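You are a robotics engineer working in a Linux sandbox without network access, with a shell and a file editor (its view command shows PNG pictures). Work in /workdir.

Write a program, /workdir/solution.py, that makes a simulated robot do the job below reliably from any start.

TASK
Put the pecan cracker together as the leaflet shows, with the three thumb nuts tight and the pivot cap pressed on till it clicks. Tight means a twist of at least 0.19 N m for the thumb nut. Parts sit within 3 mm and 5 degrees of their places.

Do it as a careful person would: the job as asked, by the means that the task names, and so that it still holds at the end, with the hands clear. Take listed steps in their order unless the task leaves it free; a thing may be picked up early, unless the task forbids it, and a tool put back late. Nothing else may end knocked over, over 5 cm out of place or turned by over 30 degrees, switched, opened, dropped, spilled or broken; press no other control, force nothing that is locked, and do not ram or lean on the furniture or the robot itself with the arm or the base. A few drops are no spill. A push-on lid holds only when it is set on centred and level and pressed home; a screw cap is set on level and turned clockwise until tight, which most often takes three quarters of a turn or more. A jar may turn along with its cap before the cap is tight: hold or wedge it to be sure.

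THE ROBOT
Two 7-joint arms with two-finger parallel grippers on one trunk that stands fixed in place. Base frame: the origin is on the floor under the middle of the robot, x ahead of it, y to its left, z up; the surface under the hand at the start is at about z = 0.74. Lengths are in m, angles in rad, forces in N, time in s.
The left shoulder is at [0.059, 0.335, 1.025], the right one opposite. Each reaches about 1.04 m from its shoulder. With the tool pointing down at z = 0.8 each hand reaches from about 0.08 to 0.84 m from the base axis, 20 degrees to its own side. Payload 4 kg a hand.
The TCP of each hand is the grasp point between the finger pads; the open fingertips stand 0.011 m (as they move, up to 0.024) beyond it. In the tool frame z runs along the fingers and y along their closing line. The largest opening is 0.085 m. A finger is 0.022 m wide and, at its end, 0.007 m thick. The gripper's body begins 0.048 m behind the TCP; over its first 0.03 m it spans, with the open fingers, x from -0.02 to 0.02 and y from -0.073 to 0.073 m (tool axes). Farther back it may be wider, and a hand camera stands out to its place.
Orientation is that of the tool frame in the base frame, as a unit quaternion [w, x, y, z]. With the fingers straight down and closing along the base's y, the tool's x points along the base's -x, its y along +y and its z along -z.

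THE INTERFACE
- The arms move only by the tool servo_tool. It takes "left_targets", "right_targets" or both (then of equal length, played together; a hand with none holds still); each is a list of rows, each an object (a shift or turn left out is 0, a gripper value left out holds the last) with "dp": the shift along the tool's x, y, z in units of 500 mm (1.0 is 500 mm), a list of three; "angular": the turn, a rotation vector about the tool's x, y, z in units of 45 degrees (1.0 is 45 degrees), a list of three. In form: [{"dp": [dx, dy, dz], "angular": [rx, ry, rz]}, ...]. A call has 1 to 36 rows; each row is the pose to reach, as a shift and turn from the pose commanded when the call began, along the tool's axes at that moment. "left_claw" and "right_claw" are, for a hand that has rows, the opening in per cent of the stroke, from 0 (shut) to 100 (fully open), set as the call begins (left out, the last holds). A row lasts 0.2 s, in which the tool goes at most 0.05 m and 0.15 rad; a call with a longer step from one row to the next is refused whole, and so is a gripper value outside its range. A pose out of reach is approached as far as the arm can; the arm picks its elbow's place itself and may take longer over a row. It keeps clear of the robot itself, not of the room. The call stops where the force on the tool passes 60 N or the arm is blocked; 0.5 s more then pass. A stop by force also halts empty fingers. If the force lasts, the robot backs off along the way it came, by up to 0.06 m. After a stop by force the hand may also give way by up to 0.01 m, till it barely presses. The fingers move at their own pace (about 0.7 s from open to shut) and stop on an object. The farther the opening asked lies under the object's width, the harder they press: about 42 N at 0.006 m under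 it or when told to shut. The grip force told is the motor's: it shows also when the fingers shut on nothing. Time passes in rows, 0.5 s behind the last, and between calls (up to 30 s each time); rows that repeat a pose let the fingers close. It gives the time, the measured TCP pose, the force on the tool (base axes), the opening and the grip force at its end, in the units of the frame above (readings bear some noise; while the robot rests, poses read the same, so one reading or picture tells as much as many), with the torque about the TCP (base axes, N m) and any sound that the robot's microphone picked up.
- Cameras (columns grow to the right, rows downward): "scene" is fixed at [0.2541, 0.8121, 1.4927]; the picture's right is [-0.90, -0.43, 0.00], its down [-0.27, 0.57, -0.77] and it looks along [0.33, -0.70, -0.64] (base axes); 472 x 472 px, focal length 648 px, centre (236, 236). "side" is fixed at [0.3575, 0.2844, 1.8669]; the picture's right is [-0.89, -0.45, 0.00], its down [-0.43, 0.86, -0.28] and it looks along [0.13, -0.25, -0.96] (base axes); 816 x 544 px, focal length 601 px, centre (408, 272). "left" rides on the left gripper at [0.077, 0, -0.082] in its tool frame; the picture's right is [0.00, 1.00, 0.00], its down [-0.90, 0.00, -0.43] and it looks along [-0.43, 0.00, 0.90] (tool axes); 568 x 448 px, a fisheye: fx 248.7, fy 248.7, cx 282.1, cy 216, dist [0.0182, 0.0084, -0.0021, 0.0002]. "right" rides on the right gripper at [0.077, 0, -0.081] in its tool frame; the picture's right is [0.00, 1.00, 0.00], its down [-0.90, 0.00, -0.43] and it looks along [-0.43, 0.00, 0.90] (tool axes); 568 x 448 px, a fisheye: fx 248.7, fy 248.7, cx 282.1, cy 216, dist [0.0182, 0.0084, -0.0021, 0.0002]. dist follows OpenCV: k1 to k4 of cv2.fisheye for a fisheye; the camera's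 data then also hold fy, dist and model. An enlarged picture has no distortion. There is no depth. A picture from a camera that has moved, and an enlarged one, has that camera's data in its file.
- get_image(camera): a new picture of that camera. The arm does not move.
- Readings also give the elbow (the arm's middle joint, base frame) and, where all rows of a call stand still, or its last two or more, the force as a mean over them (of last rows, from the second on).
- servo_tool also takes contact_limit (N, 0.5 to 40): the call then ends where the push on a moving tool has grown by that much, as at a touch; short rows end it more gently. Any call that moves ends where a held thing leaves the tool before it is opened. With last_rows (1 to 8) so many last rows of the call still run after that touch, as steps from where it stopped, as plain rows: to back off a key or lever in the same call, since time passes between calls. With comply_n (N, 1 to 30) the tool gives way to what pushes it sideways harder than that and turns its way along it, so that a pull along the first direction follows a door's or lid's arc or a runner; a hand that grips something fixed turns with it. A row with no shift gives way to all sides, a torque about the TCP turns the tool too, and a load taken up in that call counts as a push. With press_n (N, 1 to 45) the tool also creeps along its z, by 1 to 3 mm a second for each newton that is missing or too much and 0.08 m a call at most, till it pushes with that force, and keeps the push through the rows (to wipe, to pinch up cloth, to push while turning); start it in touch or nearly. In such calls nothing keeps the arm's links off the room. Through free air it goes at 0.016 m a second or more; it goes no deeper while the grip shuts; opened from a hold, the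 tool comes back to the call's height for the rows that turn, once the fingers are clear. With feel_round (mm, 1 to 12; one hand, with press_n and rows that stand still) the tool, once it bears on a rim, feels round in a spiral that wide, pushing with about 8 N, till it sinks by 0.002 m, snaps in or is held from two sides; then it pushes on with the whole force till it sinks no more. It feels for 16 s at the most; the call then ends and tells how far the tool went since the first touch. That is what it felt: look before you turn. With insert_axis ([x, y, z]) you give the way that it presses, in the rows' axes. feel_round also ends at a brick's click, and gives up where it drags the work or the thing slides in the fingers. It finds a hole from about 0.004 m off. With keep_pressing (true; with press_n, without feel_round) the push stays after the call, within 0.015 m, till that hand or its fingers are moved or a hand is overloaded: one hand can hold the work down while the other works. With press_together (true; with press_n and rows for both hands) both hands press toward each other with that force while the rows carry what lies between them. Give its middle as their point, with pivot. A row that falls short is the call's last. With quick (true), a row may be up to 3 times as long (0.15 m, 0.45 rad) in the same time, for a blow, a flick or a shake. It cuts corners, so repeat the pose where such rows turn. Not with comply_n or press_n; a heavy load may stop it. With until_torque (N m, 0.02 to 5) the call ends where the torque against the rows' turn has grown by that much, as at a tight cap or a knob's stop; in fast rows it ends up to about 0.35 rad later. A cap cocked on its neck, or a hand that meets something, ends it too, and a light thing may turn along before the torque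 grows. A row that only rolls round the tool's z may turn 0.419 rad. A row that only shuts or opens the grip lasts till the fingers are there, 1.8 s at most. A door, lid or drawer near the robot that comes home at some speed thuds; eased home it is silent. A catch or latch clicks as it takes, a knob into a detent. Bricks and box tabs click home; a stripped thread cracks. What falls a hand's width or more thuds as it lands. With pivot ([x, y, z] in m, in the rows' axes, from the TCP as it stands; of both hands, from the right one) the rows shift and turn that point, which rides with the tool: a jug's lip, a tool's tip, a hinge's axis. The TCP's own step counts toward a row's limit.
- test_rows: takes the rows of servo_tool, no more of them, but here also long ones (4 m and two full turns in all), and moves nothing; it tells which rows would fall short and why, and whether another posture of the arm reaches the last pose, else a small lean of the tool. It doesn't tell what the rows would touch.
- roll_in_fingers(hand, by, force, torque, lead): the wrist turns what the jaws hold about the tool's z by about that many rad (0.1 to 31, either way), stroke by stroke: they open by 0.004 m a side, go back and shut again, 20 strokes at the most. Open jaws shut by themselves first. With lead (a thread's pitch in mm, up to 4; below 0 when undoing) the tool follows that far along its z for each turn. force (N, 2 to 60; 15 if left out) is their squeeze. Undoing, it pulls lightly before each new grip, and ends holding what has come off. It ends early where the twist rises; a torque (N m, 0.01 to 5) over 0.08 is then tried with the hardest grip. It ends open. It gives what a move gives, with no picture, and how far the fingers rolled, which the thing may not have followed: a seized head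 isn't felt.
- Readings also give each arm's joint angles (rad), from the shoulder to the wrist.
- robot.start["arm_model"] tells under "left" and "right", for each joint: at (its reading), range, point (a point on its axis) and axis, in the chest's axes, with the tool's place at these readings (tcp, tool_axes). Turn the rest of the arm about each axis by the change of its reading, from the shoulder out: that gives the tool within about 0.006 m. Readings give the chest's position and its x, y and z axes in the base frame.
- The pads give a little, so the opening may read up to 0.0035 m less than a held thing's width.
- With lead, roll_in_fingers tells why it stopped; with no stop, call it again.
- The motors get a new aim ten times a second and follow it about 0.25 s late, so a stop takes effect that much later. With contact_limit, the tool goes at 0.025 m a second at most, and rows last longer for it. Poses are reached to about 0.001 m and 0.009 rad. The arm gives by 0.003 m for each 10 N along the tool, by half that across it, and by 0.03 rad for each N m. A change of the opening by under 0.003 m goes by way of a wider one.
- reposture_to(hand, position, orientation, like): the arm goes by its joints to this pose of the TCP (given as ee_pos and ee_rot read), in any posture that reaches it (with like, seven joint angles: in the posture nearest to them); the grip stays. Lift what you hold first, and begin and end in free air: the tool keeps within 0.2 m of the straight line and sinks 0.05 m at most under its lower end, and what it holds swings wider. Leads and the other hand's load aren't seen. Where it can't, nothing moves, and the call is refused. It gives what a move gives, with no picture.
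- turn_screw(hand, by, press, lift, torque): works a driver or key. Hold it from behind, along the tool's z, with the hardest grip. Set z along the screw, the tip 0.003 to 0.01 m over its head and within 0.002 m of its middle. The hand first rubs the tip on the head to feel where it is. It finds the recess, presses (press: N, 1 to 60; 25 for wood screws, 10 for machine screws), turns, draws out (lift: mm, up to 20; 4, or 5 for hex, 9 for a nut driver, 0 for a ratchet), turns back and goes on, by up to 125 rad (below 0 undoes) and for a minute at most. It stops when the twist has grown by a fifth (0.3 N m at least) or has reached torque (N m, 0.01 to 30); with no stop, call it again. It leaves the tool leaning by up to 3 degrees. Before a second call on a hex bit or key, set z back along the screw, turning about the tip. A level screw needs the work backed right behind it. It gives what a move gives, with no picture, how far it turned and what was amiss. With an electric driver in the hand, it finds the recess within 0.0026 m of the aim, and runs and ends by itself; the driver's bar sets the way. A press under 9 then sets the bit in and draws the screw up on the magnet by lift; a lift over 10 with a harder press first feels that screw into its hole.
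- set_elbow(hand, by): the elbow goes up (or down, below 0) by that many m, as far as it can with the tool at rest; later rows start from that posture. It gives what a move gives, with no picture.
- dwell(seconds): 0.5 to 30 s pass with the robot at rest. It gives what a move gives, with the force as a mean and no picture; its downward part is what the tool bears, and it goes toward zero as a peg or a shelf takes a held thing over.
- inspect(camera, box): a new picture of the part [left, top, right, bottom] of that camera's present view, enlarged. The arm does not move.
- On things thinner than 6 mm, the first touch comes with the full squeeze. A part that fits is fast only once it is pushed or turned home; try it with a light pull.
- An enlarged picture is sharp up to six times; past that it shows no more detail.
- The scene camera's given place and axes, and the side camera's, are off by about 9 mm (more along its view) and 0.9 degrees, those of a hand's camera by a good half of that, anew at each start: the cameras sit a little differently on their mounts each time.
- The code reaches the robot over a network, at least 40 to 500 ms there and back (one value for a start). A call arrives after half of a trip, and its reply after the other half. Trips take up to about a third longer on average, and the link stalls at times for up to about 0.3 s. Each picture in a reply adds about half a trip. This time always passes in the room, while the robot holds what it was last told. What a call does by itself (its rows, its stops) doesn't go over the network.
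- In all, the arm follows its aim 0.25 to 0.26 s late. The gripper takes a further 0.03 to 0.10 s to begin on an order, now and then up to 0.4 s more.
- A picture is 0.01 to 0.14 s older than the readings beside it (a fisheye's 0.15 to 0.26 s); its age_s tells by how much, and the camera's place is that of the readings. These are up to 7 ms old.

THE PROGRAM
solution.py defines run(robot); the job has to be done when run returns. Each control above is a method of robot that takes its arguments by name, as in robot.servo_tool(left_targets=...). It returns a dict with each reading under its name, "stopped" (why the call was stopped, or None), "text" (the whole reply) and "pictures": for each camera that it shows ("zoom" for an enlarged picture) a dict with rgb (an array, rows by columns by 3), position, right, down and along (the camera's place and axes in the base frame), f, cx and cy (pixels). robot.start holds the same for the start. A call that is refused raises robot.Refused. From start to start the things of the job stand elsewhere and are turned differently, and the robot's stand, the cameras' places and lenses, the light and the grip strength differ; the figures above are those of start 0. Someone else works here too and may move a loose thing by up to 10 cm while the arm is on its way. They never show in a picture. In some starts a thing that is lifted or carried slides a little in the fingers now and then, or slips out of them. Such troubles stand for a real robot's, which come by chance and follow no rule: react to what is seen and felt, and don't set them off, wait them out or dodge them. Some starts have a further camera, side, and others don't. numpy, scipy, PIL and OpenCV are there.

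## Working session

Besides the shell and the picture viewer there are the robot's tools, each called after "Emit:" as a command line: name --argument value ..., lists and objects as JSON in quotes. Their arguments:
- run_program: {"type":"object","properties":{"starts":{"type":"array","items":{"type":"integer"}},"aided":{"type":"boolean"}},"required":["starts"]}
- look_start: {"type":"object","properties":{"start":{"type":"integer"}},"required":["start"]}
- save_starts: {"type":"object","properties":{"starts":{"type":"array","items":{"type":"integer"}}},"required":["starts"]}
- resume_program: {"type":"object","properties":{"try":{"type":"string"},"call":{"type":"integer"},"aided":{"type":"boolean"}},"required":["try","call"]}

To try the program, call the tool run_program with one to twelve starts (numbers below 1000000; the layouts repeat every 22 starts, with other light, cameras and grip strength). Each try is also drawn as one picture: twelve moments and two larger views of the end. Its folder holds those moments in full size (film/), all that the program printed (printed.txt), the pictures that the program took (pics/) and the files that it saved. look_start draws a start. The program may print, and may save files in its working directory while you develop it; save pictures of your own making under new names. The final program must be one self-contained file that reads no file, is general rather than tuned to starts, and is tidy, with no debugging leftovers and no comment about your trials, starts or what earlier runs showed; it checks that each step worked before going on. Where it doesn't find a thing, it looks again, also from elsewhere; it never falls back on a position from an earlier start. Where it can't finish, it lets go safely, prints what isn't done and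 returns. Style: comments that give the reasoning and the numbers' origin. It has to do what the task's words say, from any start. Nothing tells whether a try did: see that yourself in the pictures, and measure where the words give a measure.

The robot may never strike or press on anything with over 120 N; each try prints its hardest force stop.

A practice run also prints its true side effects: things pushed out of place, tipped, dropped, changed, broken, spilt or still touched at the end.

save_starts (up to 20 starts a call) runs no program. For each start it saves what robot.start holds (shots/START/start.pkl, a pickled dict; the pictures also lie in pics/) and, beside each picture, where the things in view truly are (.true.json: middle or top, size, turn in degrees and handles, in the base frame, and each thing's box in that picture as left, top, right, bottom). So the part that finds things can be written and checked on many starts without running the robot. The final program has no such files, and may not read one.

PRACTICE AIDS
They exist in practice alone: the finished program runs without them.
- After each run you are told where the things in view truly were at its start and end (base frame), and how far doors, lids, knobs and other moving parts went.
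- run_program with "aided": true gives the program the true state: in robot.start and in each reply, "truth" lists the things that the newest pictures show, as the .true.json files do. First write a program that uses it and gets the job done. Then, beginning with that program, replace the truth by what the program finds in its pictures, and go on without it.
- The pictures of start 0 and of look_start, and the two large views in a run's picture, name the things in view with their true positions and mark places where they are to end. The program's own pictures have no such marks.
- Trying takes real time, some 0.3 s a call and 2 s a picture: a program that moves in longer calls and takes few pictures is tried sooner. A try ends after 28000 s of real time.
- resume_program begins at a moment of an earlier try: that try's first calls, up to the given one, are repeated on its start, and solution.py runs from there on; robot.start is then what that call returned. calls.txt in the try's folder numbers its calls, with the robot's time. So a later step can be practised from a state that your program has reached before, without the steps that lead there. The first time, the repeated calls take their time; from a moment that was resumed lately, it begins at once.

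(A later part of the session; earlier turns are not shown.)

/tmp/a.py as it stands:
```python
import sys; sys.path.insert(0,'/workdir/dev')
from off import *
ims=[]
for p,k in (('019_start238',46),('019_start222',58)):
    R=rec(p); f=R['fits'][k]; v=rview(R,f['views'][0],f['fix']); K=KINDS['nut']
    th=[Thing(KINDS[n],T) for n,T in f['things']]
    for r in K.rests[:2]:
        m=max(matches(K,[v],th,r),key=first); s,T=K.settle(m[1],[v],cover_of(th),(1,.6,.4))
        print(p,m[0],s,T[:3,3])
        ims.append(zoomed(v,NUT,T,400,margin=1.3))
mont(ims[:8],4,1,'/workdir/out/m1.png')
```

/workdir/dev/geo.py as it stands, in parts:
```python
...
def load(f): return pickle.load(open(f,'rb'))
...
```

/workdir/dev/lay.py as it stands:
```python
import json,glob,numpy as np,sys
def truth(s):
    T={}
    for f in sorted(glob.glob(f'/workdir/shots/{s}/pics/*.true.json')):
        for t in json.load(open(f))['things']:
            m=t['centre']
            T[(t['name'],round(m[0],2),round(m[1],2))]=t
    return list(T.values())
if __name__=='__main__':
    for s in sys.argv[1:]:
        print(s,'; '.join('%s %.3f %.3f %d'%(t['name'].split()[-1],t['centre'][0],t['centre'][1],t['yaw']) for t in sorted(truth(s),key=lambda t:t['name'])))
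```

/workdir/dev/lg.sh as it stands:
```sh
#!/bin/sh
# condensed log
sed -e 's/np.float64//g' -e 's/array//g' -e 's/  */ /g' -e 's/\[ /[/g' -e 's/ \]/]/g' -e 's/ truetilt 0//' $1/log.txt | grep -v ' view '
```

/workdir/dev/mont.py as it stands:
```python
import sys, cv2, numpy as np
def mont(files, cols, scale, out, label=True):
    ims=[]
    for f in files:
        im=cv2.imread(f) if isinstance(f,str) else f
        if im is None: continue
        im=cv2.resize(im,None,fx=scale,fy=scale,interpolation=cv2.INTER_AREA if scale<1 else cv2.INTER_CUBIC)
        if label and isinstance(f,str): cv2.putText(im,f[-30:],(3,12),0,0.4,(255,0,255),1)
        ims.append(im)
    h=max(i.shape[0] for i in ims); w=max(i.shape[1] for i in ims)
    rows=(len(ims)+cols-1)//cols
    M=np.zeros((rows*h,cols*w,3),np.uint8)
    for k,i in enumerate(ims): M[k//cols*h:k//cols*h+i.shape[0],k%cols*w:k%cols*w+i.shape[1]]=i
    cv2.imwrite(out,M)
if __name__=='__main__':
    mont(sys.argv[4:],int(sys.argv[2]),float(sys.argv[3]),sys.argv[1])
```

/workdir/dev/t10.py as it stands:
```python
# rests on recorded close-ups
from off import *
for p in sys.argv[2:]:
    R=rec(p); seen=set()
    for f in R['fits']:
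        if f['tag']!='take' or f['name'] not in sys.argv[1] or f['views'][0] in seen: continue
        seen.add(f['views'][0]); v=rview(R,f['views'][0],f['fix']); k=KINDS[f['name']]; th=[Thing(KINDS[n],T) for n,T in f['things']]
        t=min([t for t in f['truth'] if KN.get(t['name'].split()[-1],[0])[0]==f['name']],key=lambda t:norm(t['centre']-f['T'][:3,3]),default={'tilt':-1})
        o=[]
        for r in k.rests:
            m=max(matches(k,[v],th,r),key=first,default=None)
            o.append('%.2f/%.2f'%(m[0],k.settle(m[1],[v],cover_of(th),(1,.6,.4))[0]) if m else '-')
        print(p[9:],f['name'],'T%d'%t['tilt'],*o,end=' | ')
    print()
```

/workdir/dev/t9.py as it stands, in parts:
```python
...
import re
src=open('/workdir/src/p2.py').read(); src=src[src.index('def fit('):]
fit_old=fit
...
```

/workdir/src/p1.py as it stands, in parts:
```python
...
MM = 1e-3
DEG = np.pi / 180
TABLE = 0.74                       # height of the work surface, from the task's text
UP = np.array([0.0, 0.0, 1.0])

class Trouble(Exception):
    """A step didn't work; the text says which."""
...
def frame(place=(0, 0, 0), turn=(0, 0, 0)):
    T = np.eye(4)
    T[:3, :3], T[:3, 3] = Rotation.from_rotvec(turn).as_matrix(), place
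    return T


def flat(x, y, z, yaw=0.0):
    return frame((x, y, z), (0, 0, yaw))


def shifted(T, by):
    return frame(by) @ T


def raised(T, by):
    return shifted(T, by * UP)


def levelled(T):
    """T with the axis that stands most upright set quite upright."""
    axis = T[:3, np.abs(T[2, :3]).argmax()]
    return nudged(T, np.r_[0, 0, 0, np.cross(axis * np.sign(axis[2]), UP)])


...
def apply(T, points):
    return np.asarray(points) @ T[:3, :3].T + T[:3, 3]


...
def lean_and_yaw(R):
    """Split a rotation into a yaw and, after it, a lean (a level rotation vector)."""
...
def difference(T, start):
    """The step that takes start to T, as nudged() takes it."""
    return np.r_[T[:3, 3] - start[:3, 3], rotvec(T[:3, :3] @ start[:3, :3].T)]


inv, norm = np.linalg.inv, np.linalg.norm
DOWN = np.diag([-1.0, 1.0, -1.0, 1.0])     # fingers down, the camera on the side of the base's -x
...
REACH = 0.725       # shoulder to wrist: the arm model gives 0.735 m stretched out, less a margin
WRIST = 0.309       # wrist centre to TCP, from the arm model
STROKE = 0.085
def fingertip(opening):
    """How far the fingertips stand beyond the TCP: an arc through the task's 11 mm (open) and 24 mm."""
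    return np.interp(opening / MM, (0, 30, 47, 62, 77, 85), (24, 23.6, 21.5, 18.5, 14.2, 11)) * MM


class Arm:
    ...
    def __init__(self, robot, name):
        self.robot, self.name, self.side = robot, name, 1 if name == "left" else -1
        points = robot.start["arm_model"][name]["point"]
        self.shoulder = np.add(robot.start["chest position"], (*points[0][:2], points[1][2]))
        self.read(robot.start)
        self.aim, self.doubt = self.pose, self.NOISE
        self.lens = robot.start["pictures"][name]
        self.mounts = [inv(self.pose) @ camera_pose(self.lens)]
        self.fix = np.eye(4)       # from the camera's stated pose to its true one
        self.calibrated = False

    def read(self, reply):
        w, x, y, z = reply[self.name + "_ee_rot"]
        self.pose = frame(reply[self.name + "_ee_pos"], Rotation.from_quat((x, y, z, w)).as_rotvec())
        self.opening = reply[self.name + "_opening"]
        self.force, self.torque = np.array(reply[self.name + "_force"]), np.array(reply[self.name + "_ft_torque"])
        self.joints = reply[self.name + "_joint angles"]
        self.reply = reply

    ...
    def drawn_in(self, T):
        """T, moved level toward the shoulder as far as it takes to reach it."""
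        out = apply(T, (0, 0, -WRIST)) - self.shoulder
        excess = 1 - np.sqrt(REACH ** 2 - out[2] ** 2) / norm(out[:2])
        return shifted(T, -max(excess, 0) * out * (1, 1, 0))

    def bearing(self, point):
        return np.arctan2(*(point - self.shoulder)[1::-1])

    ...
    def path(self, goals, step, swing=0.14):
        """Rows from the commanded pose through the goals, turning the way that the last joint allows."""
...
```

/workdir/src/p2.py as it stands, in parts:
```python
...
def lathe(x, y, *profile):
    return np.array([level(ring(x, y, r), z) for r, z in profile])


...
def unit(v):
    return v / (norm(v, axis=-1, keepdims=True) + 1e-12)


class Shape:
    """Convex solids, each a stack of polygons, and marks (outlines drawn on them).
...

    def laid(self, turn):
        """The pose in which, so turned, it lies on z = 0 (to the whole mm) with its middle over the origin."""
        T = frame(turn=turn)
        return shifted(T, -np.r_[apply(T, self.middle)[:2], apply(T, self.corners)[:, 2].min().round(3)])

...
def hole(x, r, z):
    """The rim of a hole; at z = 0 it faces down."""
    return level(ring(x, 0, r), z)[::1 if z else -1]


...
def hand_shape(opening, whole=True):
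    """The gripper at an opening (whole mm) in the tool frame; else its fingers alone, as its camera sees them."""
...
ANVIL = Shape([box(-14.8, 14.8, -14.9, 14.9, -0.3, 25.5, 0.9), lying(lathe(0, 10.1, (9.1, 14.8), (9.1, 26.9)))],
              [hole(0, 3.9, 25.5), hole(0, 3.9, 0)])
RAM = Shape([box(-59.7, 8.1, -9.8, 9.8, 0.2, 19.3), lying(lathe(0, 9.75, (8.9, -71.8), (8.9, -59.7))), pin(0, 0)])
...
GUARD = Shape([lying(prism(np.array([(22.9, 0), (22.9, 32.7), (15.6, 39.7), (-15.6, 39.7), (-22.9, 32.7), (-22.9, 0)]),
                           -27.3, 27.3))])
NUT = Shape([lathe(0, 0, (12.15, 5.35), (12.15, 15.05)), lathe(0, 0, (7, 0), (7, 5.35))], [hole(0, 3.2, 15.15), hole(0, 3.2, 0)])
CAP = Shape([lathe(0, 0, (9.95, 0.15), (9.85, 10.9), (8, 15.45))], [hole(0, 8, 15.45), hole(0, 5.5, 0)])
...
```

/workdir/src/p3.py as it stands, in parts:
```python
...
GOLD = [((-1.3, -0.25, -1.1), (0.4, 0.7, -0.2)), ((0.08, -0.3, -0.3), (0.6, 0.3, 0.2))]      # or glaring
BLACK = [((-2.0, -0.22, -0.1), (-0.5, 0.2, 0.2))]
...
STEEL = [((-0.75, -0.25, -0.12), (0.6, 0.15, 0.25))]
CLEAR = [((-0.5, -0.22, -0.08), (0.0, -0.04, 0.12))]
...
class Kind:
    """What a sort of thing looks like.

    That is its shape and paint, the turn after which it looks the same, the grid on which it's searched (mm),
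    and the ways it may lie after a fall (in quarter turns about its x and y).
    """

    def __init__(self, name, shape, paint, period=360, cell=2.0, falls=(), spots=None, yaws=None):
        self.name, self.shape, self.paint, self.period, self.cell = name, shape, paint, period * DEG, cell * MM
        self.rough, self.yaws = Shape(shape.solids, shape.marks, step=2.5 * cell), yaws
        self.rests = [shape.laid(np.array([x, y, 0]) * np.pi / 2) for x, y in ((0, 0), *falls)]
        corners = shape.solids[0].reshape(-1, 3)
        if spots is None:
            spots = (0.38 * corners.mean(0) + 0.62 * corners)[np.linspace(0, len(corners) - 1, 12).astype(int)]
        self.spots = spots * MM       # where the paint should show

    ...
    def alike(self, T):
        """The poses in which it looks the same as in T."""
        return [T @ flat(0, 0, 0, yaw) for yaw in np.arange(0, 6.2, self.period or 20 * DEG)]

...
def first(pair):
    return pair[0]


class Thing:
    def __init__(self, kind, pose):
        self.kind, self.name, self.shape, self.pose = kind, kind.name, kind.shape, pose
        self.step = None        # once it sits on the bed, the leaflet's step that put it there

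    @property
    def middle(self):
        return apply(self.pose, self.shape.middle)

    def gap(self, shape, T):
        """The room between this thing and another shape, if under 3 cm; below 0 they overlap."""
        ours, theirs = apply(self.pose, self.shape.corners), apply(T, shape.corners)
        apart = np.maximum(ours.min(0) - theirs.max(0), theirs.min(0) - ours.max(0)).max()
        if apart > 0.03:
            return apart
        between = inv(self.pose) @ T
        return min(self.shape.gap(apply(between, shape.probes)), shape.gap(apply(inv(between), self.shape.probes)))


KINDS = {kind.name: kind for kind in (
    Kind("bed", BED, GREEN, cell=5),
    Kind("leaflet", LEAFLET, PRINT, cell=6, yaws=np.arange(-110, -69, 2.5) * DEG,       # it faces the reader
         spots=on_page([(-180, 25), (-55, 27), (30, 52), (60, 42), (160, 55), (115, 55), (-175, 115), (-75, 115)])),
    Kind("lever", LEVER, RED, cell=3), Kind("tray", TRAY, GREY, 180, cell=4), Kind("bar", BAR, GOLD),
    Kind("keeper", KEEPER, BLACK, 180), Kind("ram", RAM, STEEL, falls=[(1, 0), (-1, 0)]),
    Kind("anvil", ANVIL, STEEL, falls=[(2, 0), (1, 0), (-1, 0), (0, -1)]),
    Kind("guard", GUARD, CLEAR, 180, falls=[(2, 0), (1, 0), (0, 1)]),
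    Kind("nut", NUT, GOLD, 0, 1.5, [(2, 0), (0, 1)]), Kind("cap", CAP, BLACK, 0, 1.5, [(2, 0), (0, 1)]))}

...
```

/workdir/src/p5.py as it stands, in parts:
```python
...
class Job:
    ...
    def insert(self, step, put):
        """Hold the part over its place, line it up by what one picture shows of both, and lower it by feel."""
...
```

View /workdir/out/m1.png

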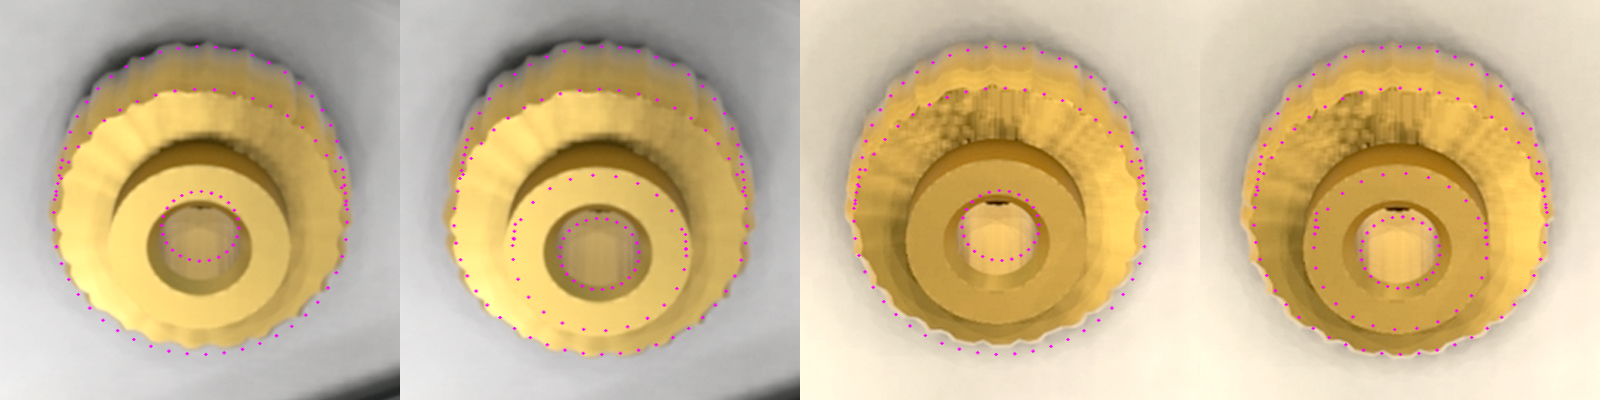

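```bash
cd /workdir && python - <<'E'
s=open('src/p2.py').read()
s=s.replace("""NUT = Shape([lathe(0, 0, (12.15, 5.35), (12.15, 15.05)), lathe(0, 0, (7, 0), (7, 5.35))], [hole(0, 3.2, 15.15), hole(0, 3.2, 0)])""",
"""NUT = Shape([lathe(0, 0, (12.15, 5.35), (12.15, 15.05)), lathe(0, 0, (7.55, 0), (7.55, 5.35))],
            [hole(0, 3.2, 15.15), hole(0, 4.35, 0)])""")
open('src/p2.py','w').write(s)
E
OMP_NUM_THREADS=1 python /tmp/a.py; cd dev; OMP_NUM_THREADS=1 python t10.py nut 019_start238 019_start222 019_start220 019_start225
```

```text
019_start238 0.7422776648811928 0.6993815037082538 [ 0.63 -0.23  0.74]
019_start238 0.8192391781411974 0.8905230366455751 [ 0.63 -0.23  0.76]
019_start222 0.6280422969367476 0.7939677184104356 [ 0.31 -0.16  0.74]
019_start222 0.8402629604437091 0.8925469140162956 [ 0.32 -0.16  0.76]
238 nut T0 0.83/0.91 0.41/0.46 0.57/0.65 | 238 nut T0 0.84/0.90 0.44/0.47 0.61/0.64 | 238 nut T180 0.74/0.70 0.82/0.89 0.65/0.64 | 
222 nut T0 0.86/0.92 0.39/0.49 0.58/0.68 | 222 nut T0 0.81/0.89 0.47/0.48 0.50/0.64 | 222 nut T0 0.83/0.91 0.35/0.45 0.54/0.64 | 222 nut T0 0.81/0.90 0.46/0.49 0.58/0.62 | 222 nut T0 0.86/0.91 0.48/0.53 0.51/0.59 | 222 nut T0 0.83/0.87 0.47/0.54 0.61/0.65 | 222 nut T0 0.86/0.90 0.52/0.52 0.58/0.62 | 222 nut T180 0.63/0.79 0.84/0.89 0.64/0.75 | 
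220 nut T0 0.80/0.90 0.40/0.43 0.55/0.56 | 220 nut T0 0.80/0.91 0.44/0.50 0.62/0.66 | 220 nut T0 0.82/0.91 0.35/0.45 0.67/0.70 | 220 nut T0 0.81/0.92 0.37/0.40 0.61/0.62 | 
225 nut T0 0.79/0.91 0.45/0.50 0.65/0.70 | 225 nut T0 0.83/0.87 0.39/0.48 0.63/0.64 | 225 nut T0 0.86/0.94 0.47/0.55 0.64/0.69 | 225 nut T0 0.79/0.89 0.42/0.49 0.57/0.62 | 
```

```bash
cd /workdir && for n in anvil ram keeper nut lever cap bar guard; do echo -n "$n: "; cat runs/019*/log.txt runs/021*/log.txt | grep "sits $n" | sed 's/.* q \([0-9.]*\) .*/\1/' | tr '\n' ' '; echo; done; for n in anvil ram keeper nut lever cap bar guard; do echo -n "take $n: "; cat runs/019*/log.txt runs/021*/log.txt | grep "take $n" | sed 's/.* q \([0-9.]*\) .*/\1/' | sort -n | tail -n 40| awk '{a[NR]=$1} END{print a[1],a[int(NR/4)+1],a[int(NR/2)+1],a[NR]}'; done;  for r in runs/019_start220 runs/019_start228 runs/019_start237; do dev/lg.sh $r | grep -A7 PRESS_CAP | cut -c1-230; done; dev/lg.sh runs/019_start228 | grep "sits lever\|sits ram\|sits bar" | cut -c1-200
```

```text
anvil: 0.97 0.94 0.93 0.99 0.98 0.99 0.99 0.95 0.98 0.91 
ram: 0.95 0.93 0.86 0.96 0.91 0.93 
keeper: 0.87 0.94 0.98 0.93 0.94 0.92 
nut: 0.85 0.86 0.81 0.56 0.89 0.90 0.90 0.70 0.85 0.86 0.87 0.88 0.79 0.77 0.84 
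lever: 0.91 0.86 0.84 0.85 
cap: 0.92 0.93 0.92 0.94 
bar: 0.98 0.86 0.97 0.96 
guard: 0.99 1.00 0.99 0.95 
take anvil: 0.72 0.74 0.77 0.98
take ram: 0.53 0.61 0.81 0.93
take keeper: 0.91 0.96 0.97 0.99
take nut: 0.75 0.88 0.90 0.94
take lever: 0.84 0.88 0.89 0.93
take cap: 0.93 0.94 0.95 0.97
take bar: 0.81 0.87 0.97 0.99
take guard: 0.80 0.83 0.85 0.97
2322 PRESS_CAP call 469
2331 play r 23 t=1697 goal [707.4 -0.1 783.8] off [-0.53 -0.47 15.32] 0.3 open 19.7 G32 F [-8.7 -4.1 19.] M [-0.06 0.18 0.06] q7 0.1 conta=20 {'heard': 'snap'}
2339 play r 13 t=1700 goal [707.4 -0.1 786.8] off [-0.43 -0.37 12.22] 0.1 open 19.7 G32 F [-6.4 -5.4 16.3] M [-0.09 0.12 0.] q7 0.1 conta=3 
2339 TROUBLE the cap doesn't click on
2339 CLEAR_HAND call 471
2339 SET_DOWN call 471
2346 play r 15 t=1705 goal [399.1 -0.8 809.9] off [1.26 0.81 0.58] 0.3 open 19.7 G32 F [0.4 0. 0.1] M [0. 0. 0.02] q7 -0.7 {'heard': 'pop'}
2348 fit#125 see_held cap v [67] q 0.92 seen 0.10 moved [-1.68 -1.44 0.38] [-0.98 0.94 -0.01] lean 1.1 err [-1.92 -1.02 -5.14] yaw 0
--
2434 PRESS_CAP call 501
2443 play r 23 t=1795 goal [708.6 1.7 781.7] off [1.32 0.95 17.14] 0.4 open 19.9 G32 F [-0.5 -0.2 0.9] M [0.02 -0.02 -0.03] q7 0.3 conta=20 STOP row 23 (right hand): force on tool changed by as much as was {'heard': 'snap'}
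2450 play r 13 t=1798 goal [709.9 2.6 801.8] off [0.1 -0.1 -3.] 0.2 open 19.9 G32 F [0.7 0.3 -0.3] M [0.03 0.07 0.01] q7 0.3 conta=3 STOP row 10 (right hand): force on tool changed by as much as was 
2452 play r 3 t=1800 goal [710. 2.5 798.8] off [-0.3 -0.8 -0.2] 0.1 open 27.7 G0 F [-0.3 0.1 -0.3] M [0. 0. -0.02] q7 0.3 
2453 play r 4 t=1802 goal [707.8 1.1 858.7] off [0.66 0.31 -0.8] 0.1 open 27.7 G0 F [-0.2 0.6 -0.5] M [0.01 0.02 0.03] q7 0.3 
2453 CHECK cap call 505
2454 play r 3 t=1804 goal [708.1 1.2 858.4] off [0.25 -0.31 -1.03] 0.1 open 85.2 G0 F [0.4 0.4 -0.6] M [0.04 0. 0.01] q7 0.3 
2455 fit#132 see_bed bed v [77] q 0.76 seen 0.14 moved [0.31 0.14 -0.02] [0.01 -0. -0.11] lean 0.0 err [-0.37 0.75 -0.02] yaw 0
1513 PRESS_CAP call 381
1520 play r 23 t=1188 goal [580.9 -69.6 784.5] off [-0.84 1.78 17.47] 0.7 open 19.1 G43 F [-2.5 0.6 1.5] M [0.11 0.11 -0.05] q7 -1.2 conta=20 STOP row 16 (right hand): force on tool changed by as much as was {'heard': 'snap'}
1523 play r 13 t=1190 goal [580.1 -67.8 805.] off [-0.1 0. -3.] 0.3 open 19.1 G43 F [-2.6 1.4 0.9] M [0.1 0.16 0.02] q7 -1.2 conta=3 STOP row 5 (right hand): force on tool changed by as much as was 
1525 play r 3 t=1191 goal [580. -67.8 802.] off [1. -1.9 -0.3] 0.5 open 27.5 G0 F [-0.2 0.1 0.1] M [0.01 -0.04 0.02] q7 -1.2 
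1526 play r 4 t=1192 goal [580.5 -68.8 861.8] off [2.5 0.15 -0.45] 0.3 open 27.5 G0 F [0.4 0.4 0.4] M [-0.01 -0.03 0.01] q7 -1.2 
1526 CHECK cap call 385
1527 play r 3 t=1194 goal [581.4 -68.7 861.7] off [1.62 0.08 -0.5] 0.3 open 85.4 G0 F [0. -0.5 -0.6] M [-0.02 -0.02 0.] q7 -1.2 
1529 fit#257 see_bed bed v [76] q 0.97 seen 0.14 moved [-0.15 -0.67 0.39] [0.02 -0.01 0.28] lean 0.0 err [-0.48 -0.61 0.39] yaw -0
1750 PRESS_CAP call 410
1757 play r 23 t=1351 goal [457.2 193.3 780.6] off [-0.46 -0.09 19.16] 0.2 open 19.1 G29 F [-3. -1.5 1.6] M [0.03 -0.03 -0.06] q7 -2.1 conta=20 STOP row 17 (right hand): force on tool changed by as much as was {'heard': 'snap'}
1761 play r 13 t=1353 goal [456.7 193.2 802.8] off [0. 0.1 -3.] 0.1 open 19.1 G28 F [-2.7 -2. 0.2] M [0.03 -0.03 -0.03] q7 -2.1 conta=3 STOP row 10 (right hand): force on tool changed by as much as was 
1763 play r 3 t=1355 goal [456.7 193.3 799.8] off [1.3 0.7 0.4] 0.0 open 27.5 G0 F [0. 0.1 0.5] M [0.03 -0.03 -0.01] q7 -2.1 
1764 play r 4 t=1356 goal [457.4 193.7 860.] off [0.75 0.65 0.1] 0.1 open 27.5 G0 F [-0.6 -0.2 0.6] M [0.03 0.03 -0.01] q7 -2.1 
1764 CHECK cap call 414
1764 play r 3 t=1358 goal [457.7 193.9 860.] off [0.45 0.42 -0.23] 0.1 open 85.5 G0 F [-0.5 -0.1 -0.1] M [-0.01 0.01 -0.01] q7 -2.1 
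1766 fit#166 see_bed bed v [78] q 0.96 seen 0.20 moved [0.59 -0.67 0.18] [0. -0.02 0.13] lean 0.0 err [1.21 -0.11 0.18] yaw 0
 684 fit#29 sits ram v [45] q 0.96 seen 0.31 moved [-0.75 -1.27 0.06] [-0.19 0.25 -0.04] lean 0.3 err [-0.42 -1.79 0.28] yaw -1
1467 fit#203 sits lever v [71] q 0.84 seen 0.53 moved [-0.45 -0.36 0.03] [0.19 0.26 -0.58] lean 0.3 err [-0.49 -0.28 -0.02] yaw 0
1566 fit#266 sits bar v [80] q 0.97 seen 0.22 moved [0.37 0.08 0.09] [0.02 -0.06 -0.25] lean 0.1 err [0.38 0.2 0.2] yaw -0
```

```bash
cd /workdir && python - <<'E'
import re
def sub(f,a,b,n=1):
    s=open(f).read(); assert a in s,(f,a); open(f,'w').write(s.replace(a,b) if n==0 else s.replace(a,b,n))
# p1
sub('src/p1.py',"""        self.calibrated = False

""","""        self.calibrated = False
        self.home = flat(0.40, 0.45 * self.side, 1.08, 0.7 * self.side) @ DOWN      # clear of the other arm's work
        self.shunned = []          # poses that it tried in vain

""")
# p2
sub('src/p2.py','''    def laid(self, turn):
        """The pose in which, so turned, it lies on z = 0 (to the whole mm) with its middle over the origin."""
        T = frame(turn=turn)
''','''    def laid(self, up):
        """The pose in which it lies on z = 0 (to the whole mm), with that axis up and its middle over the origin."""
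        T = frame(turn=np.cross(up, UP) * np.pi / 2 + (np.pi * (up[2] < 0), 0, 0))
''')
# p3
sub('src/p3.py',"and the ways it may lie after a fall (in quarter turns about its x and y).","and which of its axes may point up after a fall.")
sub('src/p3.py',"self.rests = [shape.laid(np.array([x, y, 0]) * np.pi / 2) for x, y in ((0, 0), *falls)]","self.rests = [shape.laid(up) for up in (UP, *falls)]")
sub('src/p3.py','''        """The poses in which it looks the same as in T."""
        return''','''        """The poses in which it looks the same as in T, with the same side up."""
        if abs(T[2, 2]) < 0.5:
            return [T]
        return''')
sub('src/p3.py','''Kind("ram", RAM, STEEL, falls=[(1, 0), (-1, 0)]),
    Kind("anvil", ANVIL, STEEL, falls=[(2, 0), (1, 0), (-1, 0), (0, -1)]),
    Kind("guard", GUARD, CLEAR, 180, falls=[(2, 0), (1, 0), (0, 1)]),
    Kind("nut", NUT, GOLD, 0, 1.5, [(2, 0), (0, 1)]), Kind("cap", CAP, BLACK, 0, 1.5, [(2, 0), (0, 1)]))}''',
'''Kind("ram", RAM, STEEL, falls=[ACROSS, -ACROSS]),
    Kind("anvil", ANVIL, STEEL, falls=[-UP, ACROSS, -ACROSS, AHEAD]),
    Kind("guard", GUARD, CLEAR, 180, falls=[-UP, ACROSS, AHEAD]),
    Kind("nut", NUT, GOLD, 0, 1.5, [-UP, AHEAD]), Kind("cap", CAP, BLACK, 0, 1.5, [-UP, AHEAD]))}''')
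sub('src/p1.py',"UP = np.array([0.0, 0.0, 1.0])","AHEAD, ACROSS, UP = np.eye(3)")
sub('src/p3.py','''    def gap(self, shape, T):
        """The room between this thing''','''    @property
    def side_up(self):
        return tuple(levelled(self.pose)[2, :3].round())

    def gap(self, shape, T):
        """The room between this thing''')
E
cat > src/p4.py <<'E'


# ---------------------------------------------------------------- planning

class Grip:
    """A way to take a part: the fingertips' middle (mm, in its frame), the hand's heading, the width held."""

    def __init__(self, tips, heading, width, cost=0.0):
        self.tips, self.heading, self.width, self.cost = np.multiply(tips, MM), heading * DEG, width * MM, cost

    def tool(self, turned, tilt):
        """The tool in the part's frame, tilted about its closing line; no corner of a pad sinks by that."""
        corner = 11 * MM * np.sin(tilt)
        return (flat(*self.tips, self.heading + turned) @ frame((-corner, 0, abs(corner)), (0, tilt, 0))
                @ DOWN @ frame((0, 0, -fingertip(self.width))))


# The first grip of each part is the one that suits its place on the bed. The others close at right angles
# to it: a part beyond the upright hand's reach can only be taken by a hand that leans toward the robot.
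GRIPS = {
    "anvil": [Grip((0, 0, 11), 0, 29.8), Grip((6, 0, 4), 90, 41.9, 3)],
    "ram": [Grip((-5, 0, 3), 0, 19.4), Grip((-32, 0, 3), 0, 19.4, 1), Grip((0, 0, 21.5), 90, 8, 4)],
    "keeper": [Grip((0, 0, 2.2), 0, 27.8), Grip((0, 0, 2.2), 90, 75.8, 1.5)],
    "lever": [Grip((27, 0, 3), 0, 11.6), Grip((62, 0, 3), 0, 11.6, 1), Grip((0, 26, 3), 90, 17.6, 3)],
    "bar": [Grip((0, 0, 2.2), 0, 18.7), Grip((0, 0, 2.2), 90, 79.6, 5)],
    "guard": [Grip((0, 0, 14), 0, 45.8), Grip((0, 0, 14), 90, 54.6, 4)],
    "nut": [Grip((0, 0, 4), 0, 25.4), Grip((0, 0, 8), 0, 25.4, 2.5)],
    "cap": [Grip((0, 0, 3), 0, 20), Grip((0, 0, 7.5), 0, 20, 3)]}
# Where a part that has fallen over is taken: here the point is the middle of the faces that the pads meet.
PINCHES = {
    "anvil": [Grip((0, 0, 12.8), 0, 29.8), Grip((6, 0, 10), 90, 41.9)],
    "ram": [Grip((-32, 0, 9.7), 90, 79.9)],
    "guard": [Grip((0, 0, 18), 0, 45.8), Grip((0, 0, 38), 90, 54.6)],
    "nut": [Grip((0, 0, 10.2), 0, 25.4)],
    "cap": [Grip((0, 0, 6), 0, 20)]}
TILTS = np.array([0, 4, -4, 8, -8, 12, -12, 17, -17, 22, 28, 34, 40, 46, 52]) * DEG      # over 0 the camera rises
RIGHTING = 65 * DEG     # a quarter turn from this tilt ends at -25 degrees, where the camera is still well over the table
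HOVER = 0.06            # the hand looks from this far above where it will grip or let go
SLACK = 7 * MM          # the fingers let go by opening this much
# take and put are poses of the tool; up is the part's axis that points up when it's put down
Plan = collections.namedtuple("Plan", "cost arm grip take put up", defaults=[np.inf] + [None] * 5)


def fingers(opening):
    return hand_shape(round(min(opening, STROKE) / MM))


def room(shape, T, things):
    return min([thing.gap(shape, T) for thing in things], default=1.0)


def awkwardness(arm, T, opening, things):
    """What speaks against a pose of the hand; infinite where it's out of reach or would touch something."""
    stretch, twist = max(arm.stretch(T), arm.stretch(raised(T, HOVER))), abs(arm.winding(T) - np.pi)
    wrist = apply(T, (0, 0, -WRIST))
    inward = T[:2, 2] @ unit((arm.shoulder - wrist)[:2])          # a tool that points back bends the wrist most
    if not 0.28 < stretch < REACH or twist > np.pi - 0.3 or inward > 0.3 or arm.side * wrist[1] < -0.25:
        return np.inf
    hand = fingers(opening)
    gap = room(hand, T, things)
    if gap < 0.8 * MM or apply(T, hand.corners)[:, 2].min() < TABLE + MM:
        return np.inf
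    return (max(0, 1 - gap / (8 * MM)) * 3 + max(0, stretch - 0.68) * 20 + max(0, 0.4 - stretch) * 20
            + max(0, twist - 2.4) + max(0, -arm.side * wrist[1]) * 4
            + 6 * sum(norm(off[:2]) < 0.02 and norm(off[3:]) < 0.3 for off in (difference(T, F) for F in arm.shunned)))


def pinches(kind, up):
    """The holds on a fallen part: those that turn it a quarter toward upright, and dearer ones that only move it."""
    for grip, sense, tilt in itertools.product(PINCHES[kind.name], (1, -1), (RIGHTING, *TILTS)):
        line = sense * flat(0, 0, 0, grip.heading)[:3, 1].round()
        toward = np.cross(line, up)
        then = toward if tilt == RIGHTING else up
        stable = any(rest[2, :3] @ then > 0.5 for rest in kind.rests)
        if line @ up or tilt == RIGHTING and not (stable and then[2] > up[2]):
            continue
        z = -np.cos(tilt) * up - np.sin(tilt) * toward
        hold = np.eye(4)
        hold[:3] = np.c_[np.cross(line, z), line, z, grip.tips - z * (fingertip(grip.width) - 9 * MM)]
        for side in up, then:           # the fingers keep 2 mm off the table, before and after
            low = (apply(hold, fingers(grip.width).corners) @ side).min() - (kind.shape.corners @ side).min()
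            hold = shifted(hold, side * max(0, 2 * MM - low))
        yield 0 if tilt == RIGHTING else 8 + abs(tilt) / (5 * DEG), grip, hold, then


@functools.cache
def holds(name, up):
    """Each (cost, grip, the tool's pose on the part, its axis that ends up) where only the pads touch; cheapest first."""
    part = Thing(KINDS[name], np.eye(4))
    options = pinches(part.kind, np.array(up)) if up[2] < 1 else (
        (grip.cost + abs(tilt) / (5 * DEG), grip, grip.tool(turned, tilt), UP) for grip in GRIPS[name]
        for turned in (0, np.pi)[:1 + (part.kind.period > 4)] for tilt in TILTS)
    return sorted((o for o in options if part.gap(fingers(o[1].width + 4 * MM), o[2]) > MM), key=first)


def best_plan(arms, part, things, place=None):
    """The cheapest way to take a part and, if a place is given, to put it there with the same grip."""
    best = Plan()
    ends = [(levelled(part.pose), 10 * MM)] + [(place, SLACK)] * (place is not None)
    for (cost, grip, hold, up), arm in itertools.product(holds(part.name, part.side_up), arms):
        poses = []
        for pose, slack in ends:
            if cost >= best.cost:
                break
            more, T = min(((awkwardness(arm, T @ hold, grip.width + slack, things), T @ hold)
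                           for T in part.kind.alike(pose)), key=first)
            cost += more
            poses.append(T)
        if cost < best.cost:
            best = Plan(cost, arm, grip, poses[0], poses[-1], up)
    return best


def free_spots(part, up, things, arm, hold):
    """Yields clear poses on the table, near enough for either hand, for a part that this arm holds so."""
    grid = sorted(itertools.product(np.arange(0.34, 0.64, 0.03), np.arange(-0.3, 0.31, 0.03)),
                  key=lambda p: np.hypot(p[0] - 0.4, p[1]))
    rest = part.shape.laid(up)
    facing = lean_and_yaw(rest @ hold @ DOWN)[1]
    for x, y in grid:
        if room(NUT, flat(x, y, TABLE), things) < 0.03:
            continue
        for winding in np.array([180, 135, 225, 90, 270, 45, 315]) * DEG:
            T = flat(x, y, TABLE, arm.bearing(np.array([x, y, 0])) + arm.side * winding - facing) @ rest
            if room(part.shape, T, things) >= 0.03 and awkwardness(arm, T @ hold, STROKE, things) < 2:
                yield T


def route(arm, goal, things, load=None):
    """Poses that lead to the goal: up, across and down, as low as leaves room for the hand and its load.

    The load is a part's shape and its pose in the tool frame.
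    """
    bodies = [(fingers(STROKE if load is None else arm.opening), np.eye(4))] + [load] * (load is not None)

    def lowest(T):
        return min(apply(T @ offset, shape.corners)[:, 2].min() for shape, offset in bodies) - TABLE

    def clear(T):
        return lowest(T) > 0.02 and all(room(shape, T @ offset, things) > 8 * MM for shape, offset in bodies)

    for front, height in itertools.product((np.inf, 0.66, 0.56), (0.05, 0.075, 0.11, 0.15)):
        a, b = (arm.drawn_in(raised(T, max(0, height - lowest(T)))) for T in (arm.aim, goal))
        back = [shifted(T, (min(0, front - T[0, 3]), 0, 0)) for T in (a, b)]        # away from the leaflet
        across = [T for T in arm.path([a, *back, b], 0.02)[len(arm.path([a], 0.02)):]]
        if all(clear(T) for T in across):
            return [a, *back, b, goal]
    raise Trouble("there is no clear way for the hand")
E
cat > /tmp/a.py <<'E'
import sys; sys.path.insert(0,'/workdir/dev')
from off import *
for n in PINCHES:
    k=KINDS[n]
    for r in k.rests[1:]:
        up=Thing(k,r).side_up; H=holds(n,up)
        print(n,up,len(H),[(h[3].astype(int).tolist(),(apply(h[2],(0,0,fingertip(h[1].width)-.009))*1e3).round(1).tolist()) for h in H if h[0]==0])
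E
OMP_NUM_THREADS=1 python /tmp/a.py | sed 's/np.float64//g'
```

```text
anvil ((0.0), (0.0), (-1.0)) 63 [([1, 0, 0], [0.0, 0.0, 9.7]), ([0, -1, 0], [6.0, 0.0, 9.7]), ([0, 1, 0], [6.0, -0.0, 9.7])]
anvil ((0.0), (1.0), (0.0)) 31 [([0, 0, 1], [6.0, 0.9, 14.5])]
anvil ((0.0), (-1.0), (0.0)) 31 [([0, 0, 1], [6.0, -0.9, 14.5])]
anvil ((1.0), (0.0), (0.0)) 31 [([0, 0, 1], [1.0, 0.0, 14.5])]
ram ((0.0), (1.0), (0.0)) 31 [([0, 0, 1], [-32.0, 6.0, 15.0])]
ram ((0.0), (-1.0), (0.0)) 31 [([0, 0, 1], [-32.0, -6.0, 15.0])]
guard ((0.0), (0.0), (-1.0)) 62 [([1, 0, 0], [-0.0, 0.0, 18.0]), ([0, 1, 0], [0.0, -0.0, 24.0])]
guard ((0.0), (1.0), (0.0)) 31 [([0, 0, 1], [0.0, -0.0, 38.0])]
guard ((1.0), (0.0), (0.0)) 31 [([0, 0, 1], [-0.0, 0.0, 18.0])]
nut ((0.0), (0.0), (-1.0)) 31 [([1, 0, 0], [2.7, 0.0, -0.7])]
nut ((1.0), (0.0), (0.0)) 31 [([0, 0, 1], [3.6, 0.0, 14.8])]
cap ((0.0), (0.0), (-1.0)) 31 [([1, 0, 0], [4.9, 0.0, -0.3])]
cap ((1.0), (0.0), (0.0)) 31 [([0, 0, 1], [5.8, 0.0, 15.0])]
```

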